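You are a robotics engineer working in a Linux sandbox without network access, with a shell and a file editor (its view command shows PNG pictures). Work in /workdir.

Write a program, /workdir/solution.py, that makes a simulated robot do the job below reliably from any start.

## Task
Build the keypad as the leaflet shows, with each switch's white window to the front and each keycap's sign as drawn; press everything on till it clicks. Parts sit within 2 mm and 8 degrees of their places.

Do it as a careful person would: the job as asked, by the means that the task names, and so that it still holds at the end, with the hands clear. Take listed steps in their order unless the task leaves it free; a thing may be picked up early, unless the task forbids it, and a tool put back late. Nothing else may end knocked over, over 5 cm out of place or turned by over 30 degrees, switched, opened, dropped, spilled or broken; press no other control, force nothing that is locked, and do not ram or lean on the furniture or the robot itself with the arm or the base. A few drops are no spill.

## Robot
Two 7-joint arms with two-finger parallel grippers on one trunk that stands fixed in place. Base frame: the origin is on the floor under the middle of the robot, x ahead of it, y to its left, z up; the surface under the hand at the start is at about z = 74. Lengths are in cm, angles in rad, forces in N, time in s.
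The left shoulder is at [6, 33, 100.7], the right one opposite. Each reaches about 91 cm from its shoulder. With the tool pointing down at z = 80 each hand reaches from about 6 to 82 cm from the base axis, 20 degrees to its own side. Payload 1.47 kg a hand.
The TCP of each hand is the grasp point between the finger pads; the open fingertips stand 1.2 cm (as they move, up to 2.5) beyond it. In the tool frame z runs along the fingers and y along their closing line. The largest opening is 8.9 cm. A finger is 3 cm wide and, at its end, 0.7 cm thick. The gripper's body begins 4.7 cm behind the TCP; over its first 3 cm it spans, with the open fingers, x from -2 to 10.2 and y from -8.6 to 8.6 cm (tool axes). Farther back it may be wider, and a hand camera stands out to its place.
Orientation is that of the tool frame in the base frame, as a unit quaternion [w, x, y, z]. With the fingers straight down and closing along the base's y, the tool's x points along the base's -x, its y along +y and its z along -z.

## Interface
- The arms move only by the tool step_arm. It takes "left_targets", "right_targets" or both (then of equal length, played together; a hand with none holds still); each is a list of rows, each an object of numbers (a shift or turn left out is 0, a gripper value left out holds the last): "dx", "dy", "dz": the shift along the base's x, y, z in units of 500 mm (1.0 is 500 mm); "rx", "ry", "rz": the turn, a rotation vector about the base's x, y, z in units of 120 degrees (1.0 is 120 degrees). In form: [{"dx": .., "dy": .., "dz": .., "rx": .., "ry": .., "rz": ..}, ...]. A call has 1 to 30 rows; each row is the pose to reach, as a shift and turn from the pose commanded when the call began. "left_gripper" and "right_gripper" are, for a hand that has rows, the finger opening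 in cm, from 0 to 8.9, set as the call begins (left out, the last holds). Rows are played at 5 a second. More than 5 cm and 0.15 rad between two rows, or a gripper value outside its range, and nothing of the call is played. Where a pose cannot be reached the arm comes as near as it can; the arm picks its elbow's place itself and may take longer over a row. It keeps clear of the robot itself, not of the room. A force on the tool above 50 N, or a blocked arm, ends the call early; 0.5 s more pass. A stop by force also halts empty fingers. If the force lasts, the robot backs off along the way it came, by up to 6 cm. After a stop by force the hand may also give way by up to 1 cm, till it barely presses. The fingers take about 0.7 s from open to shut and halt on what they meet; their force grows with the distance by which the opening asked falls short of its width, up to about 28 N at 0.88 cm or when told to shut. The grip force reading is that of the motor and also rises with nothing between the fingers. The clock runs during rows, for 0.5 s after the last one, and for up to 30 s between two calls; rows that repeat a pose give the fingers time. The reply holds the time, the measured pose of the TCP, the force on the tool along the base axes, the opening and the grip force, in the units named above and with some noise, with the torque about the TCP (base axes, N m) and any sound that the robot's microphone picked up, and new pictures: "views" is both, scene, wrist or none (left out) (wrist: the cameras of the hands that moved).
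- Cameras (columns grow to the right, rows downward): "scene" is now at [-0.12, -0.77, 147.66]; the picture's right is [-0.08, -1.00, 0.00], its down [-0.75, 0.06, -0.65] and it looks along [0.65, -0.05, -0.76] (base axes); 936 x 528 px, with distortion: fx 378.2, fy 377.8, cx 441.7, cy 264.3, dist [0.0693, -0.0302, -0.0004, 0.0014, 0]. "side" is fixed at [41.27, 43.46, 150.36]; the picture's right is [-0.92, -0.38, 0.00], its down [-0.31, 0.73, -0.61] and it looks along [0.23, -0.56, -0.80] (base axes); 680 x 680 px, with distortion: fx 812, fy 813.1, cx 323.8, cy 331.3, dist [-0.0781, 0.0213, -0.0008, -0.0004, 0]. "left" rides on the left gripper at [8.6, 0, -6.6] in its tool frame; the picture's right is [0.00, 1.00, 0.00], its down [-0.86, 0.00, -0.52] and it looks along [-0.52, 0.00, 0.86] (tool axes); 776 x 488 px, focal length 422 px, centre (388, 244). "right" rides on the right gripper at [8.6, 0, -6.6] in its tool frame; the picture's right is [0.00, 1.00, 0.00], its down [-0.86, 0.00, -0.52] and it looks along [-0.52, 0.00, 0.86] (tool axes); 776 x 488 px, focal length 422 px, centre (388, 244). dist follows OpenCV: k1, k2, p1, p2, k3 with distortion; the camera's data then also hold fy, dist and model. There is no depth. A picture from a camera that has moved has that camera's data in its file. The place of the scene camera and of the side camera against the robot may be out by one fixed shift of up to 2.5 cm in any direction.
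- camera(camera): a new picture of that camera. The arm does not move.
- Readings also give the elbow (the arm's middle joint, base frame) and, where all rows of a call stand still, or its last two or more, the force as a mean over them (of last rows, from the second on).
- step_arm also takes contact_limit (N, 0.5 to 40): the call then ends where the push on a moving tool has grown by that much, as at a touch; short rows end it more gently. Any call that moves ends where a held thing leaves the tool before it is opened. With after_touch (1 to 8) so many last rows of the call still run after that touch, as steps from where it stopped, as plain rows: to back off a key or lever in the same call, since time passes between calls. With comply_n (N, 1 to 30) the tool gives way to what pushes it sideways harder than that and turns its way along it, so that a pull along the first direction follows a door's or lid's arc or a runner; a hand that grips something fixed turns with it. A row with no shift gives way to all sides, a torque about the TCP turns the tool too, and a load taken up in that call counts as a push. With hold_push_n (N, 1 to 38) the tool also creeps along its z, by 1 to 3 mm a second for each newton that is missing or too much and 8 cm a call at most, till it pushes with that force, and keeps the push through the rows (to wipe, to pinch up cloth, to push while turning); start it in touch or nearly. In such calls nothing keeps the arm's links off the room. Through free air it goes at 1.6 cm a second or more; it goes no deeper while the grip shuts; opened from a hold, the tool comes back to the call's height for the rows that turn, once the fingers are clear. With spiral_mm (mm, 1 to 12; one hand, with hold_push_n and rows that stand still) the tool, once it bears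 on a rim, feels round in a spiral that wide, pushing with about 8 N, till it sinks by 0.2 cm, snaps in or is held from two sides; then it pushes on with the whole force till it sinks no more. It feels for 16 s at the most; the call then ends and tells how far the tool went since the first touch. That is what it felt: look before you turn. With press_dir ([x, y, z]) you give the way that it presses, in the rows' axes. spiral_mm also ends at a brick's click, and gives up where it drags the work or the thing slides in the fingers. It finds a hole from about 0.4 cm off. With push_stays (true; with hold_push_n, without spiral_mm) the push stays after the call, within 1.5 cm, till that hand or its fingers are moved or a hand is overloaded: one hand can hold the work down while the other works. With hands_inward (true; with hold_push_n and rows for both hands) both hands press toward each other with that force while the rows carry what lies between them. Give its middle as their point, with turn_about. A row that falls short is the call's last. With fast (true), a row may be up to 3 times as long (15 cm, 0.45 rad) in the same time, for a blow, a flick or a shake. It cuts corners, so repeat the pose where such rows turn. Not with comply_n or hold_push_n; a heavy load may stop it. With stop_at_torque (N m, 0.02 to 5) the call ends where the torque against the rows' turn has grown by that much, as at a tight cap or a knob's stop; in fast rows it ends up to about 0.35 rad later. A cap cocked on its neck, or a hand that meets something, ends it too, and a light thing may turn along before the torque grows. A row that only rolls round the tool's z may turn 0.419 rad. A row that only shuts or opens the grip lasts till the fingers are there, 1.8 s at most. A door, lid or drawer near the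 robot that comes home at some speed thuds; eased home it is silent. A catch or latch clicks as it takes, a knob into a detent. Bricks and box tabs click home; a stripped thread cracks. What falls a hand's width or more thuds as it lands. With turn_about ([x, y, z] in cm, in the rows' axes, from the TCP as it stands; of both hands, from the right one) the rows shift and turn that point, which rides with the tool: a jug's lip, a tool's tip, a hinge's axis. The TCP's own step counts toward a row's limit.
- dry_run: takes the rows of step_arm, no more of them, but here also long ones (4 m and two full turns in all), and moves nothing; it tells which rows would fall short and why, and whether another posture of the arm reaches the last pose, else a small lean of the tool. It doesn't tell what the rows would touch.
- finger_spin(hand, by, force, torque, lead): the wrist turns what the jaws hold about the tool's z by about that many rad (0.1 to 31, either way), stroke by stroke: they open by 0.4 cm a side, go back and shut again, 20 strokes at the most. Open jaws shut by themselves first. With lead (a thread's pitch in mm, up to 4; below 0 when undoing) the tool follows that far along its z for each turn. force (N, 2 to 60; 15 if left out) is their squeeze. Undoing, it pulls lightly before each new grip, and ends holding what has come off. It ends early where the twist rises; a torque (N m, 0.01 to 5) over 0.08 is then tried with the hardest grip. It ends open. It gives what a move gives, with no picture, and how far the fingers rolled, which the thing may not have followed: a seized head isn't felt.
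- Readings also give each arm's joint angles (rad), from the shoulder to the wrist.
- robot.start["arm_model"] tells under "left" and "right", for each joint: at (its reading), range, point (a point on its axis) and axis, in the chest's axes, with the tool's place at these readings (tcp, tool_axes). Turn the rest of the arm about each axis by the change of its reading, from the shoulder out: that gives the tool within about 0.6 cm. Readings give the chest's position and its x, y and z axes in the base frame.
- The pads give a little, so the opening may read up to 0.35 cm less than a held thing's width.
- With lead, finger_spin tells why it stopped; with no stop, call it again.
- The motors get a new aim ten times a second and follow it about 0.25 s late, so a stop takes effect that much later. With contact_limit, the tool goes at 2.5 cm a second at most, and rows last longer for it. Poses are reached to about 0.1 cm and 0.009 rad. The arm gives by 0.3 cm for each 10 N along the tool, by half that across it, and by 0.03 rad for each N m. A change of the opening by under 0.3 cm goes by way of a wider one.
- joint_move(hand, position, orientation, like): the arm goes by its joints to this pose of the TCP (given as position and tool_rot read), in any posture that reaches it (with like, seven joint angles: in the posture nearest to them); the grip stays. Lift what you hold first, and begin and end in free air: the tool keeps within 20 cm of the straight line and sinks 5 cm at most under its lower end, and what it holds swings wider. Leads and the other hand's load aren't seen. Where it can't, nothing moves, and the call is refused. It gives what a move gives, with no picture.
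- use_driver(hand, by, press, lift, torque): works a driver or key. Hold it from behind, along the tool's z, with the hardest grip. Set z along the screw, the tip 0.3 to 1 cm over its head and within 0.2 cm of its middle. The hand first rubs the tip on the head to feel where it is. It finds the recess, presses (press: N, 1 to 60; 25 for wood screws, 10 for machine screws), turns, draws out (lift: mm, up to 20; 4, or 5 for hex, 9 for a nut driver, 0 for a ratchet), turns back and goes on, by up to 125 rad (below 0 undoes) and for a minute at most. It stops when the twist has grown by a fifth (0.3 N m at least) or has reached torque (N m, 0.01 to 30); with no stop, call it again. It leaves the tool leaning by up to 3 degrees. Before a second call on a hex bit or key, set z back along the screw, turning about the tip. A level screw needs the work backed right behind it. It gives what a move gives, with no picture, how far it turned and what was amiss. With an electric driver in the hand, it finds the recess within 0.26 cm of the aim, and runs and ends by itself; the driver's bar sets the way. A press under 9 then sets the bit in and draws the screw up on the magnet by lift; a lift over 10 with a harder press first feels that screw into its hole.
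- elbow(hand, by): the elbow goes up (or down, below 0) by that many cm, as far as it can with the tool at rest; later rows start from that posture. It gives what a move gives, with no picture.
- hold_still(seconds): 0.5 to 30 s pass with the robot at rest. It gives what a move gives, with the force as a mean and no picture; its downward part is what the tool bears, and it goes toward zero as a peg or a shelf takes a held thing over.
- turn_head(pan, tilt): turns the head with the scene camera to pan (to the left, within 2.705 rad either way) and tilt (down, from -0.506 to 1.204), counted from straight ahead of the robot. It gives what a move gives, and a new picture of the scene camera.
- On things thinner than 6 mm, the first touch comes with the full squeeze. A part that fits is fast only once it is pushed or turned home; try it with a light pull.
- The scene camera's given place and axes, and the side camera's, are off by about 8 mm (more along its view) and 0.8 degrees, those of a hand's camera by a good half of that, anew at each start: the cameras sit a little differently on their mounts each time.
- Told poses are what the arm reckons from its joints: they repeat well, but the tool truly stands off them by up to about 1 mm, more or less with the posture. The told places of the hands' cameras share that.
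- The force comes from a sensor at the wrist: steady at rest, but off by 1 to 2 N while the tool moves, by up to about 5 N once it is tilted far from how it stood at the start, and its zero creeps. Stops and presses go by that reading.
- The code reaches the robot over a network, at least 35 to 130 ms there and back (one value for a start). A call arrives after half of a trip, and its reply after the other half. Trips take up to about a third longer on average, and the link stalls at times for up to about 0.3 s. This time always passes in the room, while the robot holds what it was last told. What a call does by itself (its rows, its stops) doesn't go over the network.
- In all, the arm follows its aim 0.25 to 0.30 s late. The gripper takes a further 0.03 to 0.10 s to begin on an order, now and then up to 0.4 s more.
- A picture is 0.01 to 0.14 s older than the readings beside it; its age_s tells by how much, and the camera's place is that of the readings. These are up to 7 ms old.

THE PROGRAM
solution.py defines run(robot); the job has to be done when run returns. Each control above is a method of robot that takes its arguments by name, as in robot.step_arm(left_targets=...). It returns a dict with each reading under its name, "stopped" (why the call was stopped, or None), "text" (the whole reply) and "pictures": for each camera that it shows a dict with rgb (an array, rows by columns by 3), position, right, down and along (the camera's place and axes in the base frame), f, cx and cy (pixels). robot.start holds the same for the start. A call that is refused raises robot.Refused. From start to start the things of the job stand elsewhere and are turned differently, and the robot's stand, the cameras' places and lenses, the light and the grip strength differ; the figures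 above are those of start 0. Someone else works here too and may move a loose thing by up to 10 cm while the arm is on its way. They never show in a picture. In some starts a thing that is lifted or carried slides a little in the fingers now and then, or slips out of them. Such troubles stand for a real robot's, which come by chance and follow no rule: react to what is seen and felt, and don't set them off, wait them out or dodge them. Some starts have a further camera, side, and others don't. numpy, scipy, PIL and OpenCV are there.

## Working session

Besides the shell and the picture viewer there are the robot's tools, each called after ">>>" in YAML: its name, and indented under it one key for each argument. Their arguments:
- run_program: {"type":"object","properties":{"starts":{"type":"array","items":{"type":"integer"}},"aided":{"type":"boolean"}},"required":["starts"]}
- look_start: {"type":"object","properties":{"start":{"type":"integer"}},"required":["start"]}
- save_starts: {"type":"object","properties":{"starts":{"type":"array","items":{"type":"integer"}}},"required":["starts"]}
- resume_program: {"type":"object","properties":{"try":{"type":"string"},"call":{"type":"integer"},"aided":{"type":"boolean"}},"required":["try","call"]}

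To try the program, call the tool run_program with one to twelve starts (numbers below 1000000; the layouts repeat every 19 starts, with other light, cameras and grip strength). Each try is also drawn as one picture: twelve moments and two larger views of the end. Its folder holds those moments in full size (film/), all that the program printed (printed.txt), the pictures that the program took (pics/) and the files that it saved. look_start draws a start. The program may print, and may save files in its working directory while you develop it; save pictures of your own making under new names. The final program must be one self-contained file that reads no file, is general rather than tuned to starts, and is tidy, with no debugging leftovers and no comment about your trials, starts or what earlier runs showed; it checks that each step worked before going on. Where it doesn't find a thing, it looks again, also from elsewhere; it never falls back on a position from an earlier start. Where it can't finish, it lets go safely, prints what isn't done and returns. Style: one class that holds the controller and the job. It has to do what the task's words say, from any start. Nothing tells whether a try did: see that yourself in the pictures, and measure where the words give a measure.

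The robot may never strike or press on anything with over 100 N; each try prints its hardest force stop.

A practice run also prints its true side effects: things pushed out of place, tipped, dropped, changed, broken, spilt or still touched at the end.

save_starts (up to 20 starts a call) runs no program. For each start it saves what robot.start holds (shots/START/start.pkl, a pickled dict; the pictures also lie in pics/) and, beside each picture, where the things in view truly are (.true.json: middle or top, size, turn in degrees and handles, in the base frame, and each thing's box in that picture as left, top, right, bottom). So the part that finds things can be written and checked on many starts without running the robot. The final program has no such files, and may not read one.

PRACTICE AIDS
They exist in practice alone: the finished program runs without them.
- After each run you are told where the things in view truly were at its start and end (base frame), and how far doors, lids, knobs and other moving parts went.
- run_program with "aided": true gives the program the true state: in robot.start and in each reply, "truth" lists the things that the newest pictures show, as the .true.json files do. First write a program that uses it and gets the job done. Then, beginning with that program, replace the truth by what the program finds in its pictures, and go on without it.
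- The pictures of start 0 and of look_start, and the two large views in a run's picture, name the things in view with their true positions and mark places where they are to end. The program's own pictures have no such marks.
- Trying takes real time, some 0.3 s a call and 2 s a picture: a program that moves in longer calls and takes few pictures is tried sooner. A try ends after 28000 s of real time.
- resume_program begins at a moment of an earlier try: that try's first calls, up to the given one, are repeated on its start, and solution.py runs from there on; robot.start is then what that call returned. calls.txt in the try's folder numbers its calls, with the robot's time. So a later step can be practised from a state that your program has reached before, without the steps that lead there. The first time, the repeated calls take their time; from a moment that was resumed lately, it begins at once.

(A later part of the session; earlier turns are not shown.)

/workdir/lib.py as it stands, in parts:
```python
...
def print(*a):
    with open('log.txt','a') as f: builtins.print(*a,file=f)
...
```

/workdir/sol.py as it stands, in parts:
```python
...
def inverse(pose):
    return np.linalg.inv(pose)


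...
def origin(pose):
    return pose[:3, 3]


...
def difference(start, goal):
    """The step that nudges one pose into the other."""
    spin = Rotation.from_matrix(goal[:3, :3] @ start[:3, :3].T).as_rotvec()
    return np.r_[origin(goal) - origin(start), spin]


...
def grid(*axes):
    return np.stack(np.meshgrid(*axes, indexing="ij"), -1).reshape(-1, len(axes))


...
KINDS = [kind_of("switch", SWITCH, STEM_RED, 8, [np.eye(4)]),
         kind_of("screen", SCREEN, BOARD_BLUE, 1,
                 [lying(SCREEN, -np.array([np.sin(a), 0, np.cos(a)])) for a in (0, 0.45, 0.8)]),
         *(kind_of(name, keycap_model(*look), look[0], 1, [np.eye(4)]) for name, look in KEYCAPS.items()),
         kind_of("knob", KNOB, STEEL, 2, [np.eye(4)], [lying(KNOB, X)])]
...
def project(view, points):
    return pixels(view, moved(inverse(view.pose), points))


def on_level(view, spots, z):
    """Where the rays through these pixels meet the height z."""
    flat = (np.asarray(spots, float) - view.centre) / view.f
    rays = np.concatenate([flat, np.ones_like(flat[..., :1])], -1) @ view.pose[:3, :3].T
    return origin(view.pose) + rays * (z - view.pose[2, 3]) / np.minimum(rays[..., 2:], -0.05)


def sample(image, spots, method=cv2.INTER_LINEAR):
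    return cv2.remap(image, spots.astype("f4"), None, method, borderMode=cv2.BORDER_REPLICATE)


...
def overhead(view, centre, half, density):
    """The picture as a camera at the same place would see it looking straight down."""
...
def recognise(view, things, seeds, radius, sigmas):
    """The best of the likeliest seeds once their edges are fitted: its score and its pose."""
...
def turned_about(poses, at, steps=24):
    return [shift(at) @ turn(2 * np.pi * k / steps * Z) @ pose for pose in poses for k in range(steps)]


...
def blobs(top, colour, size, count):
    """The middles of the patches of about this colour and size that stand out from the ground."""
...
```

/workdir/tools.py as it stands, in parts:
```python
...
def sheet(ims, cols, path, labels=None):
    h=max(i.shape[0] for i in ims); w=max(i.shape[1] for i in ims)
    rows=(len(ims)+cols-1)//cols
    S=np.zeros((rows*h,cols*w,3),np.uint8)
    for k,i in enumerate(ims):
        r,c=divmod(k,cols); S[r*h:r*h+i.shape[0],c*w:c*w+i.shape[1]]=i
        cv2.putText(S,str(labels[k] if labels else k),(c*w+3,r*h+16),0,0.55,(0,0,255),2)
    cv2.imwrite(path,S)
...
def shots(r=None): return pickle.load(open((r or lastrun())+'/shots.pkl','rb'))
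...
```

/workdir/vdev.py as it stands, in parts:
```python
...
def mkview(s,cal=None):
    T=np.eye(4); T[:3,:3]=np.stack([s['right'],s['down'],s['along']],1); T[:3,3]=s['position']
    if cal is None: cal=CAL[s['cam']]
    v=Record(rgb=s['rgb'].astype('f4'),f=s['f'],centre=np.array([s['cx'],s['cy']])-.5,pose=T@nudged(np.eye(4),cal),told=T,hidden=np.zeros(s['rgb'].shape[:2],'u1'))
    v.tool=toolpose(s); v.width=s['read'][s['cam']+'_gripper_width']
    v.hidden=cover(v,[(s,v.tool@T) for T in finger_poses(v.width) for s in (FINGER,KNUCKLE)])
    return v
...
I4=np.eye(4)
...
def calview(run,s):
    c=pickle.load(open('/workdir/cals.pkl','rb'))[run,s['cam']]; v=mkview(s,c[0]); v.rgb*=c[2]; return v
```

```bash
cd /workdir && cat vdev.py && cat t_find.py && cat t_st.py && cat lib.py && cat kin.py
```

```text
import pickle, numpy as np, cv2, sol
from sol import *
from tools import sheet, shots
from lib import q2R
np.set_printoptions(suppress=True,precision=3,linewidth=200)
BA=pickle.load(open('/workdir/ba0.pkl','rb'))[1]
import os
CAL=pickle.load(open('/workdir/cal17.pkl','rb')) if os.path.exists('/workdir/cal17.pkl') else dict(left=BA[:6],right=BA[6:12])
def toolpose(s):
    h=s['cam']; T=np.eye(4); T[:3,:3]=q2R(s['read'][h+'_tool_rot']); T[:3,3]=s['read'][h+'_position']; return T
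def mkview(s,cal=None):
    T=np.eye(4); T[:3,:3]=np.stack([s['right'],s['down'],s['along']],1); T[:3,3]=s['position']
    if cal is None: cal=CAL[s['cam']]
    v=Record(rgb=s['rgb'].astype('f4'),f=s['f'],centre=np.array([s['cx'],s['cy']])-.5,pose=T@nudged(np.eye(4),cal),told=T,hidden=np.zeros(s['rgb'].shape[:2],'u1'))
    v.tool=toolpose(s); v.width=s['read'][s['cam']+'_gripper_width']
    v.hidden=cover(v,[(s,v.tool@T) for T in finger_poses(v.width) for s in (FINGER,KNUCKLE)])
    return v
def overlay(v,things,T,k=5,r=None,gam=0.6,reach=2,centre=None,rot=True):
    rel=inverse(v.pose)@T
    c=pixels(v,moved(rel@things[0][1],things[0][0].middle if centre is None else centre))
    if r is None: r=int(things[0][0].radius*v.f/length(origin(rel))*1.1)+4
    x0,y0=int(c[0]-r),int(c[1]-r)
    im=cv2.warpAffine(v.rgb[:,:,::-1].copy(),np.array([[k,0,-k*x0+(k-1)/2],[0,k,-k*y0+(k-1)/2]],float),(int(2*r*k),int(2*r*k)),flags=cv2.INTER_CUBIC)
    im=(255*np.clip(im/255.,0,1)**gam).astype('u1')
    p=edge_targets(v,things,rel,reach)
    if p is not None:
        pts,tg,n,w,tr=p; sp=pixels(v,moved(rel,pts))
        for a,b,nn,t,ww in zip(sp,tg,n,tr,w):
            q=(a-[x0,y0]+.5)*k-.5; d=nn[::-1]*[1,-1]*k*0.6
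            col=(0,255,0) if t>.5 and length(a-b)<.9 else (0,0,255) if t>.5 else (255,0,255)
            cv2.line(im,tuple(((q-d)*16).astype(int).tolist()),tuple(((q+d)*16).astype(int).tolist()),col,1,cv2.LINE_AA,4)
    return cv2.rotate(im,cv2.ROTATE_180) if rot else im
def wire(v,things,k=2,gam=.6):
    im=cv2.resize((255*np.clip(v.rgb[:,:,::-1]/255.,0,1)**gam).astype('u1'),None,fx=k,fy=k,interpolation=cv2.INTER_CUBIC)
    lab=np.zeros(im.shape[:2],'i4'); n=1
    for s,T in things:
        paint(lab,v,s,inverse(v.pose)@T,(n+s.group).tolist(),k); n+=len(s.colours)
    e=(lab!=np.roll(lab,1,0))|(lab!=np.roll(lab,1,1)); im[e]=(0,255,0)
    return cv2.rotate(im,cv2.ROTATE_180)
I4=np.eye(4)
from scipy.spatial import cKDTree
def shapefit(build,g,obs,sig=None,its=(6,3,3,2,2,2),gs=0.1,verbose=True):
    """build(g)->dict name->shape ; obs: list of Record(views,name,T,sigmas[,axes]); free poses + shared dims"""
    keys=list(g); g0=dict(g); g=dict(g)
    for o in obs: o.T0=o.T.copy(); o.x=np.zeros(6)
    P=lambda o,x:nudged(o.T0,(x.reshape(2,3)@getattr(o,'axes',I4)[:3,:3].T).ravel())
    for it,r in enumerate(its):
        S=build(g); dS=[build({**g,k:g[k]+1e-6}) for k in keys]
        ng=len(keys); n=ng+6*len(obs); H=np.zeros((n,n)); b=np.zeros(n); allm=[]
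        for j,o in enumerate(obs):
            sh=S[o.name]; tree=cKDTree(sh.spots); idx=np.r_[np.arange(ng),ng+6*j+np.arange(6)]
            o.x=o.x.copy()
            if it==0:
                cams=[inverse(v.pose) for v in o.views]
                o.x,_=align([(v,[(sh,I4)]) for v in o.views],lambda x:[c@P(o,x) for c in cams],o.sigmas,(getattr(o,'reach',8),3,2))
            o.share=[]
            for v in o.views:
                c=inverse(v.pose); p=edge_targets(v,[(sh,I4)],c@P(o,o.x),min(r,3))
                if len(p[0])==0: continue
                pts,tg,nn,w,tr=p; k=tree.query(pts)[1]
                f=lambda s,x:((pixels(v,moved(c@P(o,x),s.spots[k]))-tg)*nn).sum(1)
                m=f(sh,o.x); J=np.array([(f(d[o.name],o.x)-m)/1e-6 if len(d[o.name].spots)==len(sh.spots) else 0*m for d in dS]+[(f(sh,o.x+e)-m)/1e-4 for e in 1e-4*np.eye(6)])
                W=J*w*tr*EDGE_WEIGHT/(1+(m/(r/3))**2); H[np.ix_(idx,idx)]+=W@J.T; b[idx]+=W@m; allm.append(m[tr>.5]); o.share.append(np.average(tr*(abs(m)<.9),weights=w))
        sg=np.r_[[ (sig or {}).get(k,gs) for k in keys],np.concatenate([o.sigmas for o in obs])]
        cur=np.r_[[g[k]-g0[k] for k in keys],np.concatenate([o.x for o in obs])]
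        Hi=np.linalg.inv(H+np.diag(sg**-2.)); d=-Hi@(b+cur/sg**2)
        for i,k in enumerate(keys): g[k]+=d[i]
        for j,o in enumerate(obs): o.x=o.x+d[ng+6*j:ng+6*j+6]; o.T=P(o,o.x)
        if verbose: print(it,'median miss',np.median(abs(np.concatenate(allm))).round(3),'share',np.mean([np.mean(o.share) for o in obs if o.share]).round(3))
    print(', '.join('%s=%.3f(%.0f)'%(k,g[k],1000*np.sqrt(Hi[i,i])) for i,k in enumerate(keys)))
    return g
def wb(v):
    im=v.rgb[v.hidden==0]; blue=(im[:,2]>im[:,0]*1.12)&(im[:,2]>70)&(im[:,2]>im[:,1]*1.04); return (np.array(MAT_BLUE)/np.median(im[blue],0)).astype('f4')
def calview(run,s):
    c=pickle.load(open('/workdir/cals.pkl','rb'))[run,s['cam']]; v=mkview(s,c[0]); v.rgb*=c[2]; return v
from vdev import *
import time,copy,sys
for k in KINDS[:3]: print(k.name,[np.round(-T[2,:3],2).tolist() for T in k.others])
def wb(v):
    im=v.rgb[v.hidden==0]; blue=(im[:,2]>im[:,0]*1.12)&(im[:,2]>70)&(im[:,2]>im[:,1]*1.04); v.rgb=v.rgb*(np.array(MAT_BLUE)/np.median(im[blue],0)).astype('f4')
ims=[]
for run in sys.argv[1:]:
    S=shots('runs/'+run)
    for s in S[:2]:
        v=mkview(s,np.zeros(6)); wb(v); t=time.time()
        c=np.array([60,0,76.])
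        sc,B=recognise(v,[(BODY,I4)],turned_about([I4],[60,0,76.4],36),30,[.5,.5,.5,.01,.01,.1])
        st,T=recognise(v,[(TRAY,I4)],turned_about([I4],[60,10,75.7],36),30,[.5,.5,.5,.01,.01,.1])
        sh,H=recognise(v,[(HOLDER,I4)],turned_about([I4],[65,10,75.7],24),25,[.5,.5,.5,.01,.01,.1])
        print(run,s['cam'],'body %.2f'%sc,difference(I4,B)[[0,1,2,5]],'tray %.2f'%st,difference(I4,T)[[0,1,2,5]],'holder %.2f'%sh,difference(I4,H)[[0,1,2,5]],'%.1fs'%(time.time()-t))
        t=time.time(); top=overhead(v,np.array([62,0,75.5]),45,5); found=[]; out=''
        for k in KINDS:
            res=[]
            for spot in blobs(top,k.colour,1.5 if k.name=='switch' else 3,k.count+4):
                z=75.7 if k.name=='switch' else 74.7
                at=on_level(top,spot,z+.8)*[1,1,0]+z*Z
                sc,P=recognise(v,[(k.shape,I4)],turned_about(k.usual,at,1 if k.name=='knob' else 24),.8,[.3,.3,.3]+([.2]*3 if k.name=='screen' else [.02,.02,.2]))
                res.append((sc,P))
            res.sort(key=lambda r:-r[0]); out+=' | '+k.name[:4]+' '+' '.join('%d'%(100*r[0]) for r in res[:k.count])+' /'+' '.join('%d'%(100*r[0]) for r in res[k.count:k.count+1])
            found+=[(k.shape,P) for sc,P in res[:k.count] if sc>.5]
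        print('   ',out,'%.1fs'%(time.time()-t))
        ims.append(wire(v,[(BODY,B),(TRAY,T),(HOLDER,H)]+found,1,.8))
sheet(ims[:6],2,'v/a.png')
from vdev import *
import time
def stereo(a,b):
    base=origin(b.pose)-origin(a.pose); ex=unit(base); ez=a.pose[:3,2]+b.pose[:3,2]; ez=unit(ez-ex*(ez@ex)); R=np.c_[ex,np.cross(ez,ex),ez]
    f=a.f/1.5; W,H=640,420
    c=np.array([W,H])/2
    uv=grid(np.arange(H),np.arange(W))[:,::-1].reshape(H,W,2); rays=np.dstack([(uv-c)/f,np.ones((H,W))])@R.T
    ims=[];ok=[]
    for v in(a,b):
        sp=pixels(v,rays@v.pose[:3,:3]); ims.append(sample(cv2.GaussianBlur(v.rgb,(0,0),.7),sp).astype('u1'))
        ok.append(cv2.remap(1-v.hidden,sp.astype('f4'),None,cv2.INTER_NEAREST))
    B=length(base); nd=int(np.ceil(f*B/14/16))*16
    sg=cv2.StereoSGBM_create(0,nd,5,P1=600,P2=4000,disp12MaxDiff=1,uniquenessRatio=12,speckleWindowSize=150,speckleRange=1,mode=cv2.STEREO_SGBM_MODE_SGBM_3WAY)
    d=sg.compute(*[np.pad(i,((0,0),(nd,0),(0,0))) for i in ims])[:,nd:]/16.
    ok2=cv2.remap(ok[1],(uv-np.dstack([d,0*d])).astype('f4'),None,cv2.INTER_NEAREST)
    good=(d>f*B/90)&(ok[0]>0)&(ok2>0)
    P=origin(a.pose)+rays*(f*B/np.maximum(d,1))[...,None]
    return P,good,ims[0]
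out=[]
for r in (0,3,11):
    S=shots('runs/007_start%d'%r); print([(s['cam'],np.round(s['position'])) for s in S])
    for h in('left','right'):
        V=[mkview(s,np.zeros(6)) for s in S if s['cam']==h]
        t=time.time(); P,good,im=stereo(V[0],V[1]); print(time.time()-t)
        col=cv2.applyColorMap(np.clip((P[...,2]-72)*10,0,255).astype('u1'),cv2.COLORMAP_TURBO)*good[...,None]
        out.append(np.hstack([im[:,:,::-1],col])[::2,::2])
sheet(out,2,'v/a.png')
import numpy as np, pickle, math
from scipy.spatial.transform import Rotation as Rot
DOWN=np.array([[-1.,0,0],[0,1,0],[0,0,-1]])
def rz(a): return Rot.from_euler('z',a,degrees=True).as_matrix()
def ry(a): return Rot.from_euler('y',a,degrees=True).as_matrix()
def rx(a): return Rot.from_euler('x',a,degrees=True).as_matrix()
def q2R(q): return Rot.from_quat([q[1],q[2],q[3],q[0]]).as_matrix()
def R2q(R):
    q=Rot.from_matrix(R).as_quat(); return [float(q[3]),float(q[0]),float(q[1]),float(q[2])]
def att(yaw,pitch=0,roll=0): return rz(yaw)@ry(pitch)@rx(roll)@DOWN
def yawof(R,h='left'):
    y=math.degrees(math.atan2(-R[0,1],R[1,1])); return (y+45)%360-45 if h=='left' else (y+325)%360-325
import builtins
LOG=[]
def print(*a):
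    with open('log.txt','a') as f: builtins.print(*a,file=f)
class B:
    def __init__(s,robot):
        s.r=robot; s.last=robot.start; s.n=0; s.shots=[]
    def pose(s,h): return np.array(s.last[h+'_position'],float), q2R(s.last[h+'_tool_rot'])
    def row(s,d,w):
        a=d/50; b=w/math.radians(120)
        return dict(dx=float(a[0]),dy=float(a[1]),dz=float(a[2]),rx=float(b[0]),ry=float(b[1]),rz=float(b[2]))
    def move(s,h,p,R=None,grip=None,step=4.0,astep=0.13,hold=1,**kw):
        if R is None: R=s.pose(h)[1]
        p=np.array(p,float)
        while True:
            p0,R0=s.pose(h); y0,y1=yawof(R0,h),yawof(R,h)
            T0=rz(-y0)@R0; T1=rz(-y1)@R; w=Rot.from_matrix(T1@T0.T).as_rotvec()
            n=max(1,int(math.ceil(max(np.linalg.norm(p-p0)/step,math.hypot(np.linalg.norm(w),math.radians(y1-y0))/astep))))
            rows=[]
            for i in list(range(1,n+1))+[n]*hold:
                f=i/n; Ri=rz(y0+(y1-y0)*f)@Rot.from_rotvec(w*f).as_matrix()@T0
                rows.append(s.row((p-p0)*f,Rot.from_matrix(Ri@R0.T).as_rotvec()))
            m=30 if abs(y1-y0)<150 else 18
            a={h+'_targets':rows[:m]}
            if grip is not None: a[h+'_gripper']=grip
            s.last=s.r.step_arm(**a,**kw)
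            if len(rows)<=m or s.last['stopped'] or 'out of reach' in s.last['text']: break
        s.notes()
        return s.last
    def notes(s):
        keys=('t:','left_','right_','chest','head pan','left joints','right joints')
        for l in s.last['text'].split('\n'):
            if not l.startswith(keys): print('   NOTE',l.replace('; the commanded pose now lies on the row\'s line, as far along as the tool got',''))
    def fine(s,h,p,R,n=2):
        for i in range(n):
            if np.linalg.norm(s.pose(h)[0]-p)<0.02: break
            s.move(h,p,R)
    def rel(s,h,d,n=1,hold=0,grip=None,**kw):
        rows=[s.row(np.array(d,float)*min(i,n)/n,np.zeros(3)) for i in range(1,n+hold+1)]
        a={h+'_targets':rows}
        if grip is not None: a[h+'_gripper']=grip
        s.last=s.r.step_arm(**a,**kw); s.notes(); return s.last
    def st(s,h,tag=''):
        L=s.last; print(tag,'t',L['t'],'p',L[h+'_position'],'F',L[h+'_force'],'M',L[h+'_moment'],'w',L[h+'_gripper_width'],'g',L[h+'_grasp_force'],'stop' if L['stopped'] else '')
    def shot(s,cam,tag=''):
        r=s.r.camera(camera=cam)
        p=r['pictures'][cam]
        d=dict(p); d['cam']=cam; d['tag']=tag; d['read']={k:v for k,v in s.last.items() if k not in('pictures','text')}
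        s.shots.append(d); return d
    def save(s): pickle.dump(s.shots,open('shots.pkl','wb'))
import numpy as np, pickle
from scipy.spatial.transform import Rotation as Rot
from scipy.optimize import least_squares
from lib import *
S=pickle.load(open('/workdir/shots/0/start.pkl','rb'))
def fk(h,q,frames=False):
    m=S['arm_model'][h]; R=np.eye(3); t=np.zeros(3); pts=[]
    for a,p,ax,qq in zip(m['at'],m['point'],m['axis'],q):
        p=np.array(p); ax=np.array(ax)/np.linalg.norm(ax)
        pts.append(R@p+t+[0,0,100.7])
        r=Rot.from_rotvec(ax*(qq-a)).as_matrix()
        t=t+R@(p-r@p); R=R@r
    P=R@np.array(m['tcp'])+t+[0,0,100.7]; RR=R@np.array(m['tool_axes']).T
    return (P,RR,pts) if frames else (P,RR)
if __name__=='__main__':
    for h in('left','right'):
        print(h,S['arm_model'][h]['range'])
        P,R,pts=fk(h,np.zeros(7),True); print(np.round(pts,2),P.round(2),R.round(2))
        for q4 in np.arange(0,1.5,0.1):
            q=np.zeros(7); q[3]=q4; P,R,pts=fk(h,q,True); print(round(q4,1),np.linalg.norm(pts[4]-pts[0]).round(2),end=' | ')
        print()
    print(fk('left',[-0.464, 1.356, 1.463, 1.417, -1.337, 1.497, -1.164]))
    print(fk('right',[0.744, 0.529, -0.251, 1.745, 0.159, 0.89, -2.717]))
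```

View /workdir/start0/pics/000_scene.png

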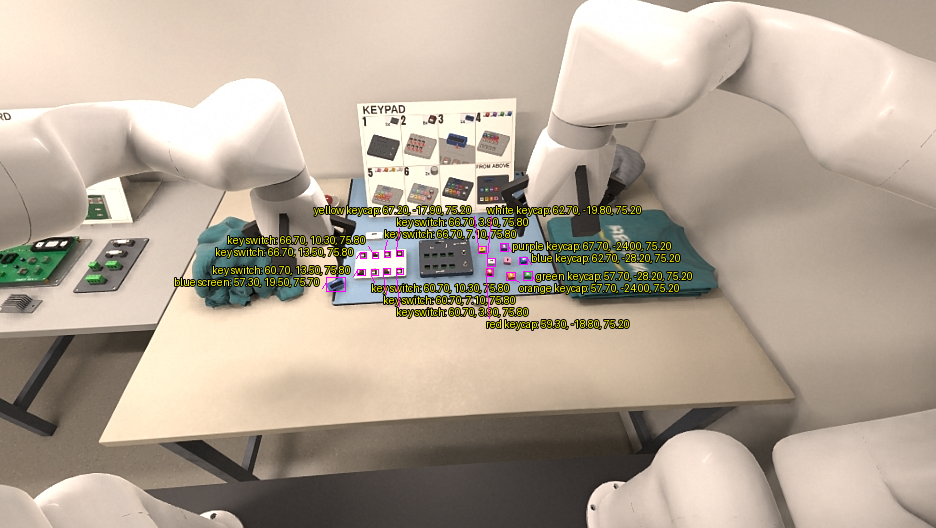

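View /workdir/start0/pics/000_side.png

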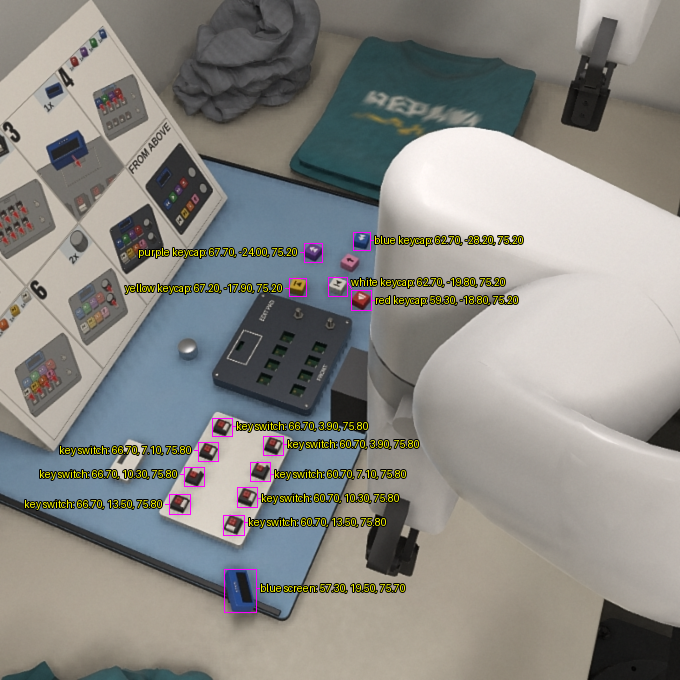

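```bash
cd /workdir && ls runs && cat tools.py && cat t_cal.py && cat t_mat.py && python3 -c "
import pickle,numpy as np
np.set_printoptions(suppress=True,precision=3,linewidth=200)
S=pickle.load(open('shots/0/start.pkl','rb'))
print(S.keys()); print(S['arm_model']); print({k:(v if k!='rgb' else v.shape) for k,v in S['pictures']['scene'].items()})
"; cat solution.py | head -80
```

```text
002_start17
003_start17
004_start17
005_start17
006_start17
007_start0
007_start10
007_start11
007_start12
007_start13
007_start3
008_start19
008_start20
008_start21
008_start22
008_start23
008_start24
008_start25
008_start26
import cv2, numpy as np
def sheet(ims, cols, path, labels=None):
    h=max(i.shape[0] for i in ims); w=max(i.shape[1] for i in ims)
    rows=(len(ims)+cols-1)//cols
    S=np.zeros((rows*h,cols*w,3),np.uint8)
    for k,i in enumerate(ims):
        r,c=divmod(k,cols); S[r*h:r*h+i.shape[0],c*w:c*w+i.shape[1]]=i
        cv2.putText(S,str(labels[k] if labels else k),(c*w+3,r*h+16),0,0.55,(0,0,255),2)
    cv2.imwrite(path,S)
import pickle,glob
def lastrun(): return sorted(glob.glob('/workdir/runs/*_start*'))[-1]
def shots(r=None): return pickle.load(open((r or lastrun())+'/shots.pkl','rb'))
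def up(s,gam=0.7): return (255*(cv2.rotate(s['rgb'][:,:,::-1].copy(),cv2.ROTATE_180)/255.)**gam).astype('u1')
def crop(im,cx,cy,r,k=3): 
    return cv2.resize(cv2.getRectSubPix(im,(2*r,2*r),(cx,cy)),None,fx=k,fy=k,interpolation=cv2.INTER_CUBIC)
def pj(s,P):
    d=np.array(P)-s['position']; w=d@s['along']; return 776-(d@s['right']/w*s['f']+s['cx']),488-(d@s['down']/w*s['f']+s['cy'])
from vdev import *
import glob,time
C={}
for run in sorted(glob.glob('runs/00[78]_*')):
    S=shots(run)
    for h in('left','right'):
        SS=[s for s in S if s['cam']==h and s['tag'] not in('pre','grip','held')]
        t=time.time(); m=mount_from_fingers(mkview(SS[0],np.zeros(6))); t1=time.time()-t
        V=[mkview(s,m) for s in SS]; g=wb(V[0])
        for v in V: v.rgb*=g
        sc,B=max((recognise(v,[(BODY,I4)],turned_about([I4],[60,0,76.4],36),30,[.5,.5,.5,.01,.01,.1]) for v in V[:2]),key=lambda r:r[0])
        B=placed(turn(Z*difference(I4,B)[5]),origin(B))
        m2,B,sh=calibrate(V,m,B); C[run[5:],h]=(m2,B,g)
        print(run[5:],h[0],m[:3],m2,difference(I4,B)[[0,1,2,5]],sh.round(2),'%.1f %.1f'%(t1,time.time()-t))
pickle.dump(C,open('cals.pkl','wb'))
from vdev import *
S=shots('runs/003_start17'); S5=shots('runs/005_start17')
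def top(v,z,c,r,k):
    g=grid(c[0]+r-np.arange(int(2*r*k))/k,c[1]+r-np.arange(int(2*r*k))/k); n=int(2*r*k)
    im=sample(v.rgb,project(v,np.c_[g,np.full(len(g),z)]).reshape(n,n,2),cv2.INTER_CUBIC)[:,:,::-1]; im=(255*np.clip(im/255,0,1)**.7).astype('u1').copy()
    for i in range(int(2*r*2)+1):
        p=int(i*k/2); cv2.line(im,(p,0),(p,8 if i%2 else 16),(0,255,255)); cv2.line(im,(0,p),(8 if i%2 else 16,p),(0,255,255))
    return im
sheet([top(mkview(s),74.7,c,4,60) for s,c in((S[6],(49,-30)),(S[8],(49,-30)),(S[7],(49,-30)),(S[9],(49,25)),(S5[8],(49,25)),(S5[7],(49,25)))],3,'v/a.png')
dict_keys(['stopped', 'text', 't', 'left_position', 'left_tool_rot', 'left_force', 'left_moment', 'left_gripper_width', 'left_grasp_force', 'left_joint angles', 'left_elbow', 'right_position', 'right_tool_rot', 'right_force', 'right_moment', 'right_gripper_width', 'right_grasp_force', 'right_joint angles', 'right_elbow', 'chest position', 'chest axes', 'head pan, tilt', 'pictures', 'arm_model'])
{'left': {'at': [0.68644, -0.23597, -0.24278, 2.16089, -0.06004, 1.21073, -2.66948], 'range': [[-3.05433, 3.05433], [-2.02458, 2.05949], [-3.05433, 3.05433], [-0.05236, 3.15905], [-3.05433, 3.05433], [-1.65806, 3.10669], [-3.05433, 3.05433]], 'point': [[6.0, 33.0, 0.0], [6.0, 33.0, 0.0], [0.7, 37.34, 28.49], [5.33, 35.18, 29.68], [36.53, 19.8, 24.85], [36.53, 19.8, 24.85], [43.3, 16.35, 15.15]], 'axis': [[0.0, 0.0, -1.0], [0.6338, 0.7735, 0.0], [0.1809, -0.1482, -0.9723], [0.4344, 0.899, -0.0562], [-0.8338, 0.4249, 0.3524], [0.454, 0.891, -0.0001], [0.0002, 0.0001, 1.0]], 'slides': [False, False, False, False, False, False, False], 'tcp': [43.3, 16.35, 0.17], 'tool_axes': [[-1.0, -0.0009, 0.0002], [-0.0009, 1.0, -0.0001], [-0.0002, -0.0001, -1.0]]}, 'right': {'at': [1.36188, -0.63059, -0.7566, 2.06542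, -0.41504, 1.56329, -2.43002], 'range': [[-3.05433, 3.05433], [-2.02458, 2.05949], [-3.05433, 3.05433], [-0.05236, 3.15905], [-3.05433, 3.05433], [-1.65806, 3.10669], [-3.05433, 3.05433]], 'point': [[6.0, -33.0, 0.0], [6.0, -33.0, 0.0], [2.42, -49.9, 23.67], [6.58, -47.63, 25.92], [34.57, -27.57, 32.8], [34.57, -27.57, 32.8], [40.32, -22.57, 23.11]], 'axis': [[0.0, 0.0, 1.0], [-0.9783, 0.2074, 0.0], [-0.1223, -0.5767, 0.8077], [-0.5964, 0.6932, 0.4047], [0.7563, 0.6542, -0.0061], [-0.6542, 0.7563, 0.0016], [0.0001, 0.0021, -1.0]], 'slides': [False, False, False, False, False, False, False], 'tcp': [40.32, -22.54, 8.13], 'tool_axes': [[-1.0, -0.0016, -0.0001], [-0.0016, 1.0, 0.0021], [0.0001, 0.0021, -1.0]]}}
{'position': array([ -0.12,  -0.77, 147.66]), 'right': array([-0.076, -0.997,  0.   ]), 'down': array([-0.754,  0.057, -0.655]), 'along': array([ 0.653, -0.05 , -0.756]), 'f': 378.2, 'cx': 441.7, 'cy': 264.3, 'fy': 377.8, 'dist': array([ 0.069, -0.03 , -0.   ,  0.001,  0.   ]), 'model': 'radial', 'age_s': 0.036, 'rgb': (528, 936, 3)}
import sys,os,time
sys.path.insert(0,'/workdir')
from lib import *
from lib import print
def both(b,T,step=4.5,hold=1,**kw):
    rows={}; P={}
    for h,(p,R) in T.items():
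        p0,R0=b.pose(h); y0,y1=yawof(R0,h),yawof(R,h); T0=rz(-y0)@R0; T1=rz(-y1)@R; w=Rot.from_matrix(T1@T0.T).as_rotvec()
        P[h]=(p0,R0,y0,y1,T0,w,np.array(p,float))
    n=max(int(max(np.linalg.norm(p-p0)/step,math.hypot(np.linalg.norm(w),math.radians(y1-y0))/0.135))+1 for (p0,R0,y0,y1,T0,w,p) in P.values())
    for h,(p0,R0,y0,y1,T0,w,p) in P.items():
        rows[h+'_targets']=[b.row((p-p0)*f,Rot.from_matrix(rz(y0+(y1-y0)*f)@Rot.from_rotvec(w*f).as_matrix()@T0@R0.T).as_rotvec()) for f in np.minimum(np.arange(1,n+hold+1),n)/n][:30]
    b.last=b.r.step_arm(**rows,**kw); b.notes()
def run(robot):
    b=B(robot); H=('left','right')
    def pics(tag):
        for h in H:
            r=robot.camera(camera=h); d=dict(r['pictures'][h]); d.update(cam=h,tag=tag,truth=r.get('truth'),read={k:v for k,v in b.last.items() if k not in('pictures','text')}); b.shots.append(d)
    R=att(0,15)
    for h,s in(('left',1),('right',-1)):
        b.last=robot.joint_move(hand=h,position=list(np.array([48,15*s,110])-R@np.array([8.6,0,-6.6])),orientation=R2q(R),like=[0.58,0.4,-0.3,1.36,0.19,1.64,-2.87]); b.notes()
        print(b.last['t'],b.last[h+'_joint angles'])
    pics('survey')
    tr={(t['name'],tuple(t['centre'])):t for s in b.shots for t in s['truth']}; tr.update({(t['name'],tuple(t['centre'])):t for t in robot.start['truth']})
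    sw=sorted([t for t in tr.values() if t['name']=='key switch'],key=lambda t:(t['centre'][0],-t['centre'][1]))[:4]
    caps=sorted([t for t in tr.values() if 'keycap' in t['name']],key=lambda t:t['centre'][1])[:4]
    for k in range(4):
        yc=(caps[k]['yaw']+45)%90-45-(45 if 0 else 0); yc=yc if yc<12 else yc-90
        A={'left':(np.array(sw[k]['centre'])+[0,0,2.57],att(0)),'right':(np.array(caps[k]['centre'])+[0,0,2.25],att(yc))}
        at=lambda d:{h:(A[h][0]+d,A[h][1]) for h in H}
        if k==0:
            both(b,at([-2,0,9])); pics('near')
        both(b,at([0,0,2.5]),left_gripper=2.4,right_gripper=2.8); pics('pre')
        both(b,at([0,0,0]),step=0.6,hold=0)
        both(b,at([0,0,0]),hold=3,left_gripper=0,right_gripper=0); pics('grip')
        both(b,at([0,0,4]),step=1.5,hold=0)
        both(b,at([-6,0,4]),step=2,hold=4)
        both(b,at([0,0,4]),step=2,hold=1); pics('held')
        print(k,caps[k]['name'],b.last['t'],[(b.last[h+'_gripper_width'],b.last[h+'_grasp_force']) for h in H])
        both(b,at([0,0,0.1]),step=0.6,hold=0,contact_limit=5)
        both(b,{h:b.pose(h) for h in H},hold=2,left_gripper=2.4,right_gripper=2.8)
        both(b,at([0,0,2.5]),hold=0)
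    both(b,at([-2,0,9]),left_gripper=8.9,right_gripper=8.9); pics('near')
    b.save()
```

```bash
cd /workdir && python3 -c "
from vdev import *
import json,glob
ims=[]
for k in range(19):
    S=pickle.load(open('shots/%d/start.pkl'%k,'rb'))
    p=S['pictures']['scene']
    # top view from scene
    g=grid(90-np.arange(250)/5,45-np.arange(475)/5); P=np.c_[g,np.full(len(g),75.)]
    R=np.stack([p['right'],p['down'],p['along']]); 
    uv,_=cv2.projectPoints(P,cv2.Rodrigues(R)[0],-R@p['position'],np.array([[p['f'],0,p['cx']],[0,p.get('fy',p['f']),p['cy']],[0,0,1]]),np.array(p.get('dist',np.zeros(5))))
    ims.append(sample(p['rgb'],uv.reshape(250,475,2),cv2.INTER_CUBIC)[:,:,::-1].copy())
sheet(ims,4,'v/a.png')
"

```

```text
(no output)
```

View /workdir/v/a.png

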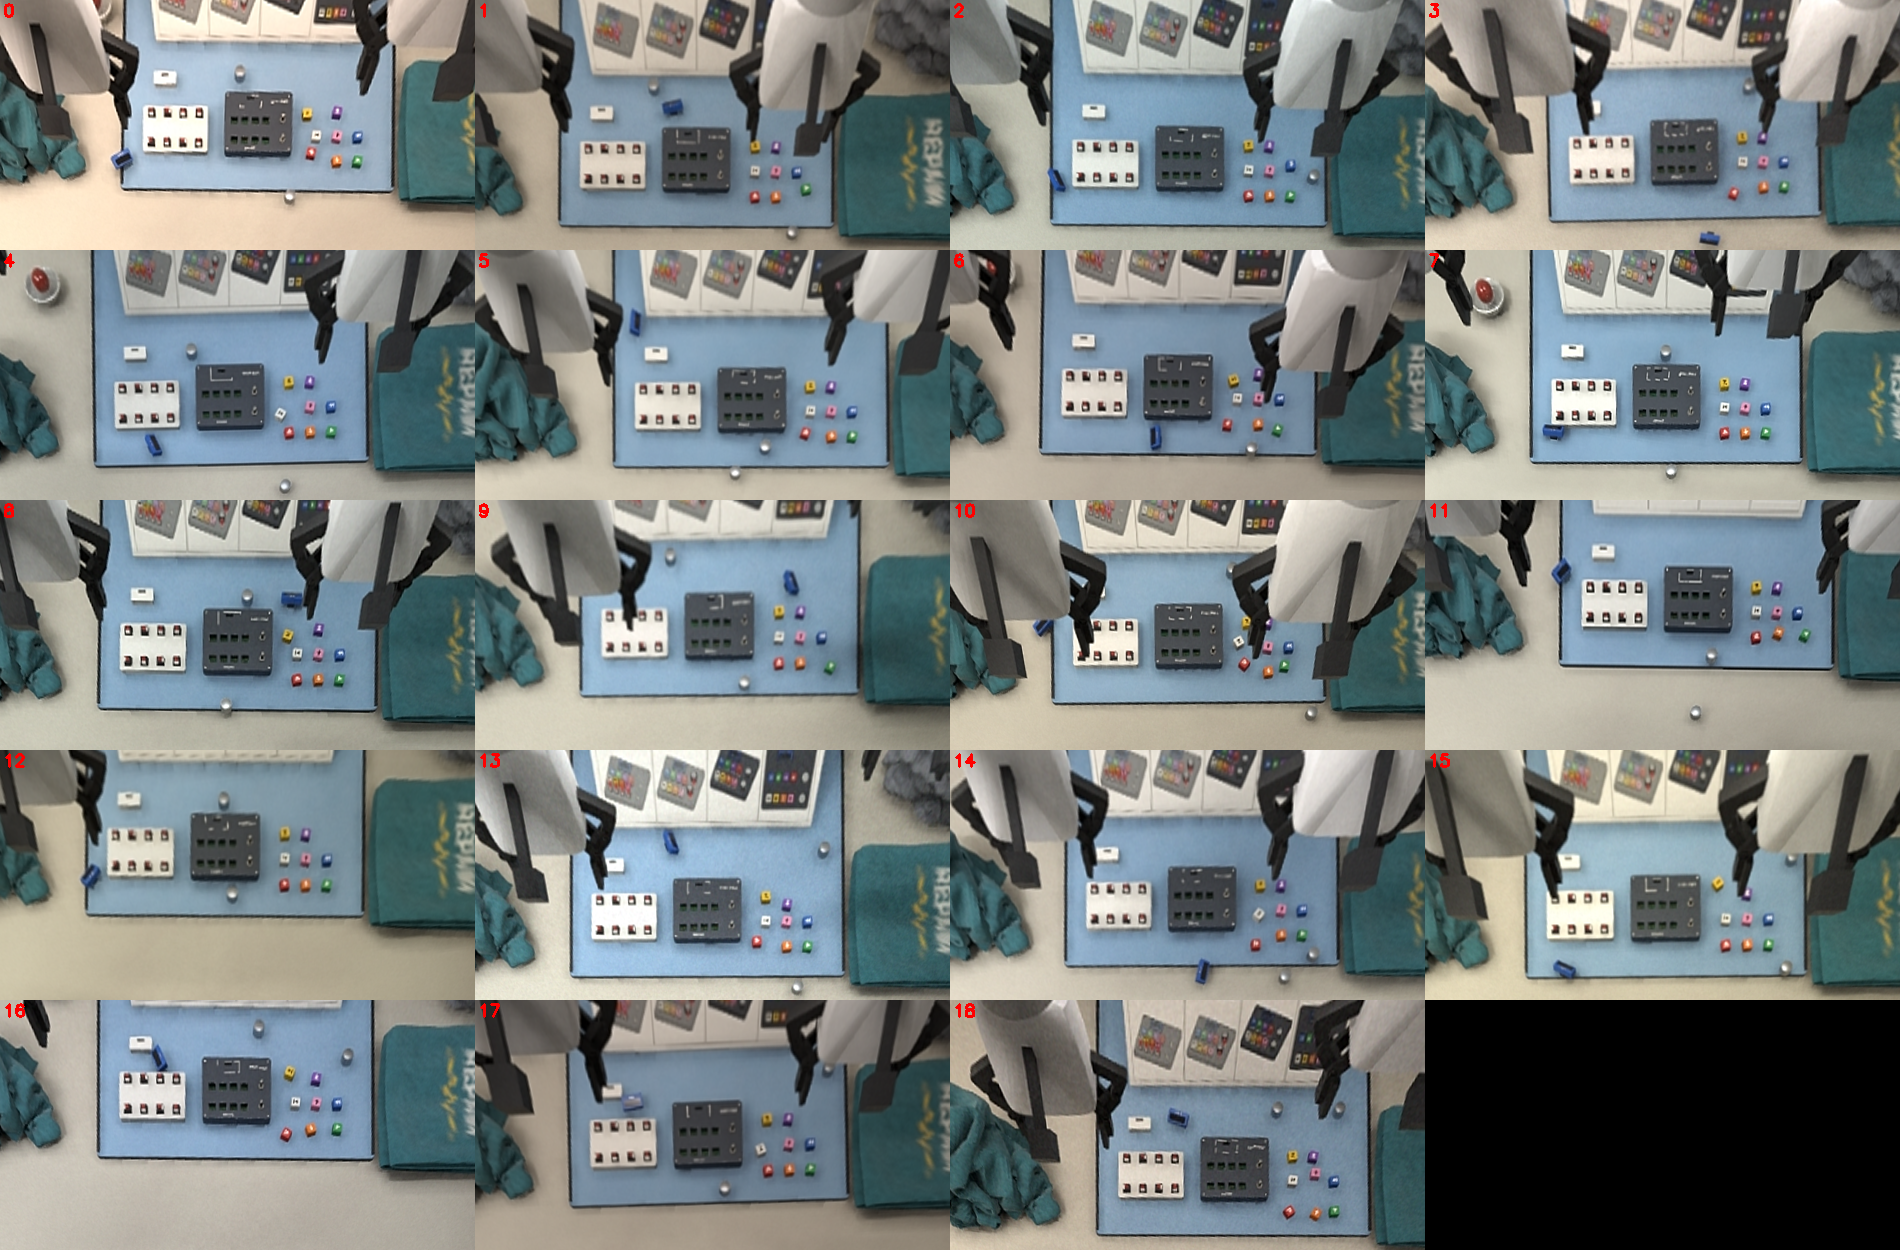

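```bash
cd /workdir && python3 -c "
from vdev import *
np.set_printoptions(precision=6)
for r in ('008_start19','008_start22'):
  S=shots('runs/'+r)
  for s in S[:8:3]:
    print(s['position'],s['right'],s['along'],s['f'],s['cx'],s['cy'],s['read'][s['cam']+'_tool_rot'],s['read'][s['cam']+'_position'])
    v=mkview(s,np.zeros(6)); print(difference(I4,inverse(v.tool)@v.told))
"
cat runs/008_start19/calls.txt | head -8; grep -h -i -E "snap|reach|NOTE" runs/*/log.txt | sed 's/[0-9.]\+/N/g' | sort | uniq -c | sort -rn | head -20; ls runs/008_start19 runs/008_start19/pics | head -30
```

```text
[ 47.92  15.04 110.05] [-0.0006  1.     -0.0019] [ 0.2813 -0.0017 -0.9597] 421.5 388.0 244.0 [-0.129, 0.0, 0.992, -0.002] [54.61, 15.05, 101.42]
[ 8.674659 -0.04077  -6.631872 -0.427715 -0.424491  1.528376]
[ 52.05 -28.75  93.15] [-0.0687  0.9977  0.0022] [ 0.5155  0.0374 -0.8561] 421.5 388.0 244.0 [-0.001, -0.035, 0.999, 0.001] [60.63, -28.21, 86.44]
[ 8.609685  0.075658 -6.693258 -0.427045 -0.427387  1.529533]
[52.05 13.5  85.11] [0.0035 1.     0.0069] [ 0.5156  0.0042 -0.8568] 421.5 388.0 244.0 [-0.001, 0.002, 1.0, 0.002] [60.7, 13.51, 78.45]
[ 8.663247 -0.018021 -6.642743 -0.428475 -0.42372   1.528823]
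[ 47.93  14.97 110.08] [-0.0024  1.     -0.0006] [ 0.2796  0.     -0.9601] 421.5 388.0 244.0 [-0.13, -0.002, 0.992, 0.0] [54.59, 14.99, 101.41]
[ 8.66914   0.010906 -6.661141 -0.425442 -0.427326  1.529993]
[ 47.12 -28.87  93.26] [-0.0687  0.9976  0.0084] [ 0.5146  0.0426 -0.8565] 421.5 388.0 244.0 [-0.001, -0.035, 0.999, 0.004] [55.67, -28.23, 86.52]
[ 8.585402  0.014255 -6.725353 -0.426508 -0.426599  1.529688]
[47.   13.51 85.05] [0.0016 1.     0.0013] [ 0.5216  0.0003 -0.8532] 421.5 388.0 244.0 [0.002, 0.0, 1.0, 0.001] [55.68, 13.5, 78.41]
[ 8.653371  0.023315 -6.674633 -0.426064 -0.427817  1.529655]
1 1.6 s joint_move
2 4.0 s joint_move
3 4.1 s camera
4 4.2 s camera
5 6.0 s step_arm
6 6.1 s camera
7 6.1 s camera
8 7.4 s step_arm
     15    NOTE stopped in row N (left hand): the force on the tool changed by as much as was asked
      8    NOTE heard: snap
      6    NOTE stopped in row N (right hand): the force on the tool changed by as much as was asked
      4    NOTE the right tool went since the first touch: [N, -N, -N]
      3    NOTE stopped in row N (left hand): it sank and bears again, or is held from two sides; the commanded pose is now the measured one
      2    NOTE the right tool went since the first touch: [N, N, -N]
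      2    NOTE the left tool went since the first touch: [-N, N, -N]
      2    NOTE stopped in row N (right hand): it sank and bears again, or is held from two sides; the commanded pose is now the measured one
      1    NOTE the left tool went since the first touch: [N, N, -N]
      1    NOTE the left tool went since the first touch: [-N, -N, -N]
runs/008_start19:
calls.txt
film
film.png
log.txt
pics
printed.txt
shots.pkl
solution.py

runs/008_start19/pics:
000_left.json
000_left.png
000_right.json
000_right.png
000_scene.json
000_scene.png
000_side.json
000_side.png
003_left.json
003_left.png
004_right.json
004_right.png
007_left.json
007_left.png
008_right.json
008_right.png
010_left.json
010_left.png
011_right.json
```

```bash
cd /workdir && cat > t_knob.py <<'E'
from vdev import *
import glob
ims=[];lab=[]
k=KINDS[-1]
for run in sorted(glob.glob('runs/00[78]_*')):
    S=shots(run); seen=[]
    for s in S[:2]:
        v=calview(run[5:],s); top=overhead(v,np.array([62,0,75.5]),45,5); res=[]
        for spot in blobs(top,k.colour,3,8):
            at=on_level(top,spot,75.5)*[1,1,0]+74.4*Z
            sc,P=recognise(v,[(k.shape,I4)],turned_about(k.usual,at,1),.8,[.3,.3,.3,.02,.02,.2]); res.append((sc,P))
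        res.sort(key=lambda r:-r[0])
        for sc,P in res[:3]:
            if sc>.3:
                c=project(v,origin(P)+.7*Z); im=cv2.getRectSubPix(np.clip(v.rgb[:,:,::-1],0,255).astype('u1'),(48,48),tuple(c.tolist()))
                ims.append(cv2.rotate(cv2.resize(im,None,fx=2.5,fy=2.5,interpolation=cv2.INTER_CUBIC),cv2.ROTATE_180)); lab.append('%s %d'%(run[14:],100*sc))
sheet(ims,12,'v/a.png',lab)
E
python3 t_knob.py
```

```text
(no output)
```

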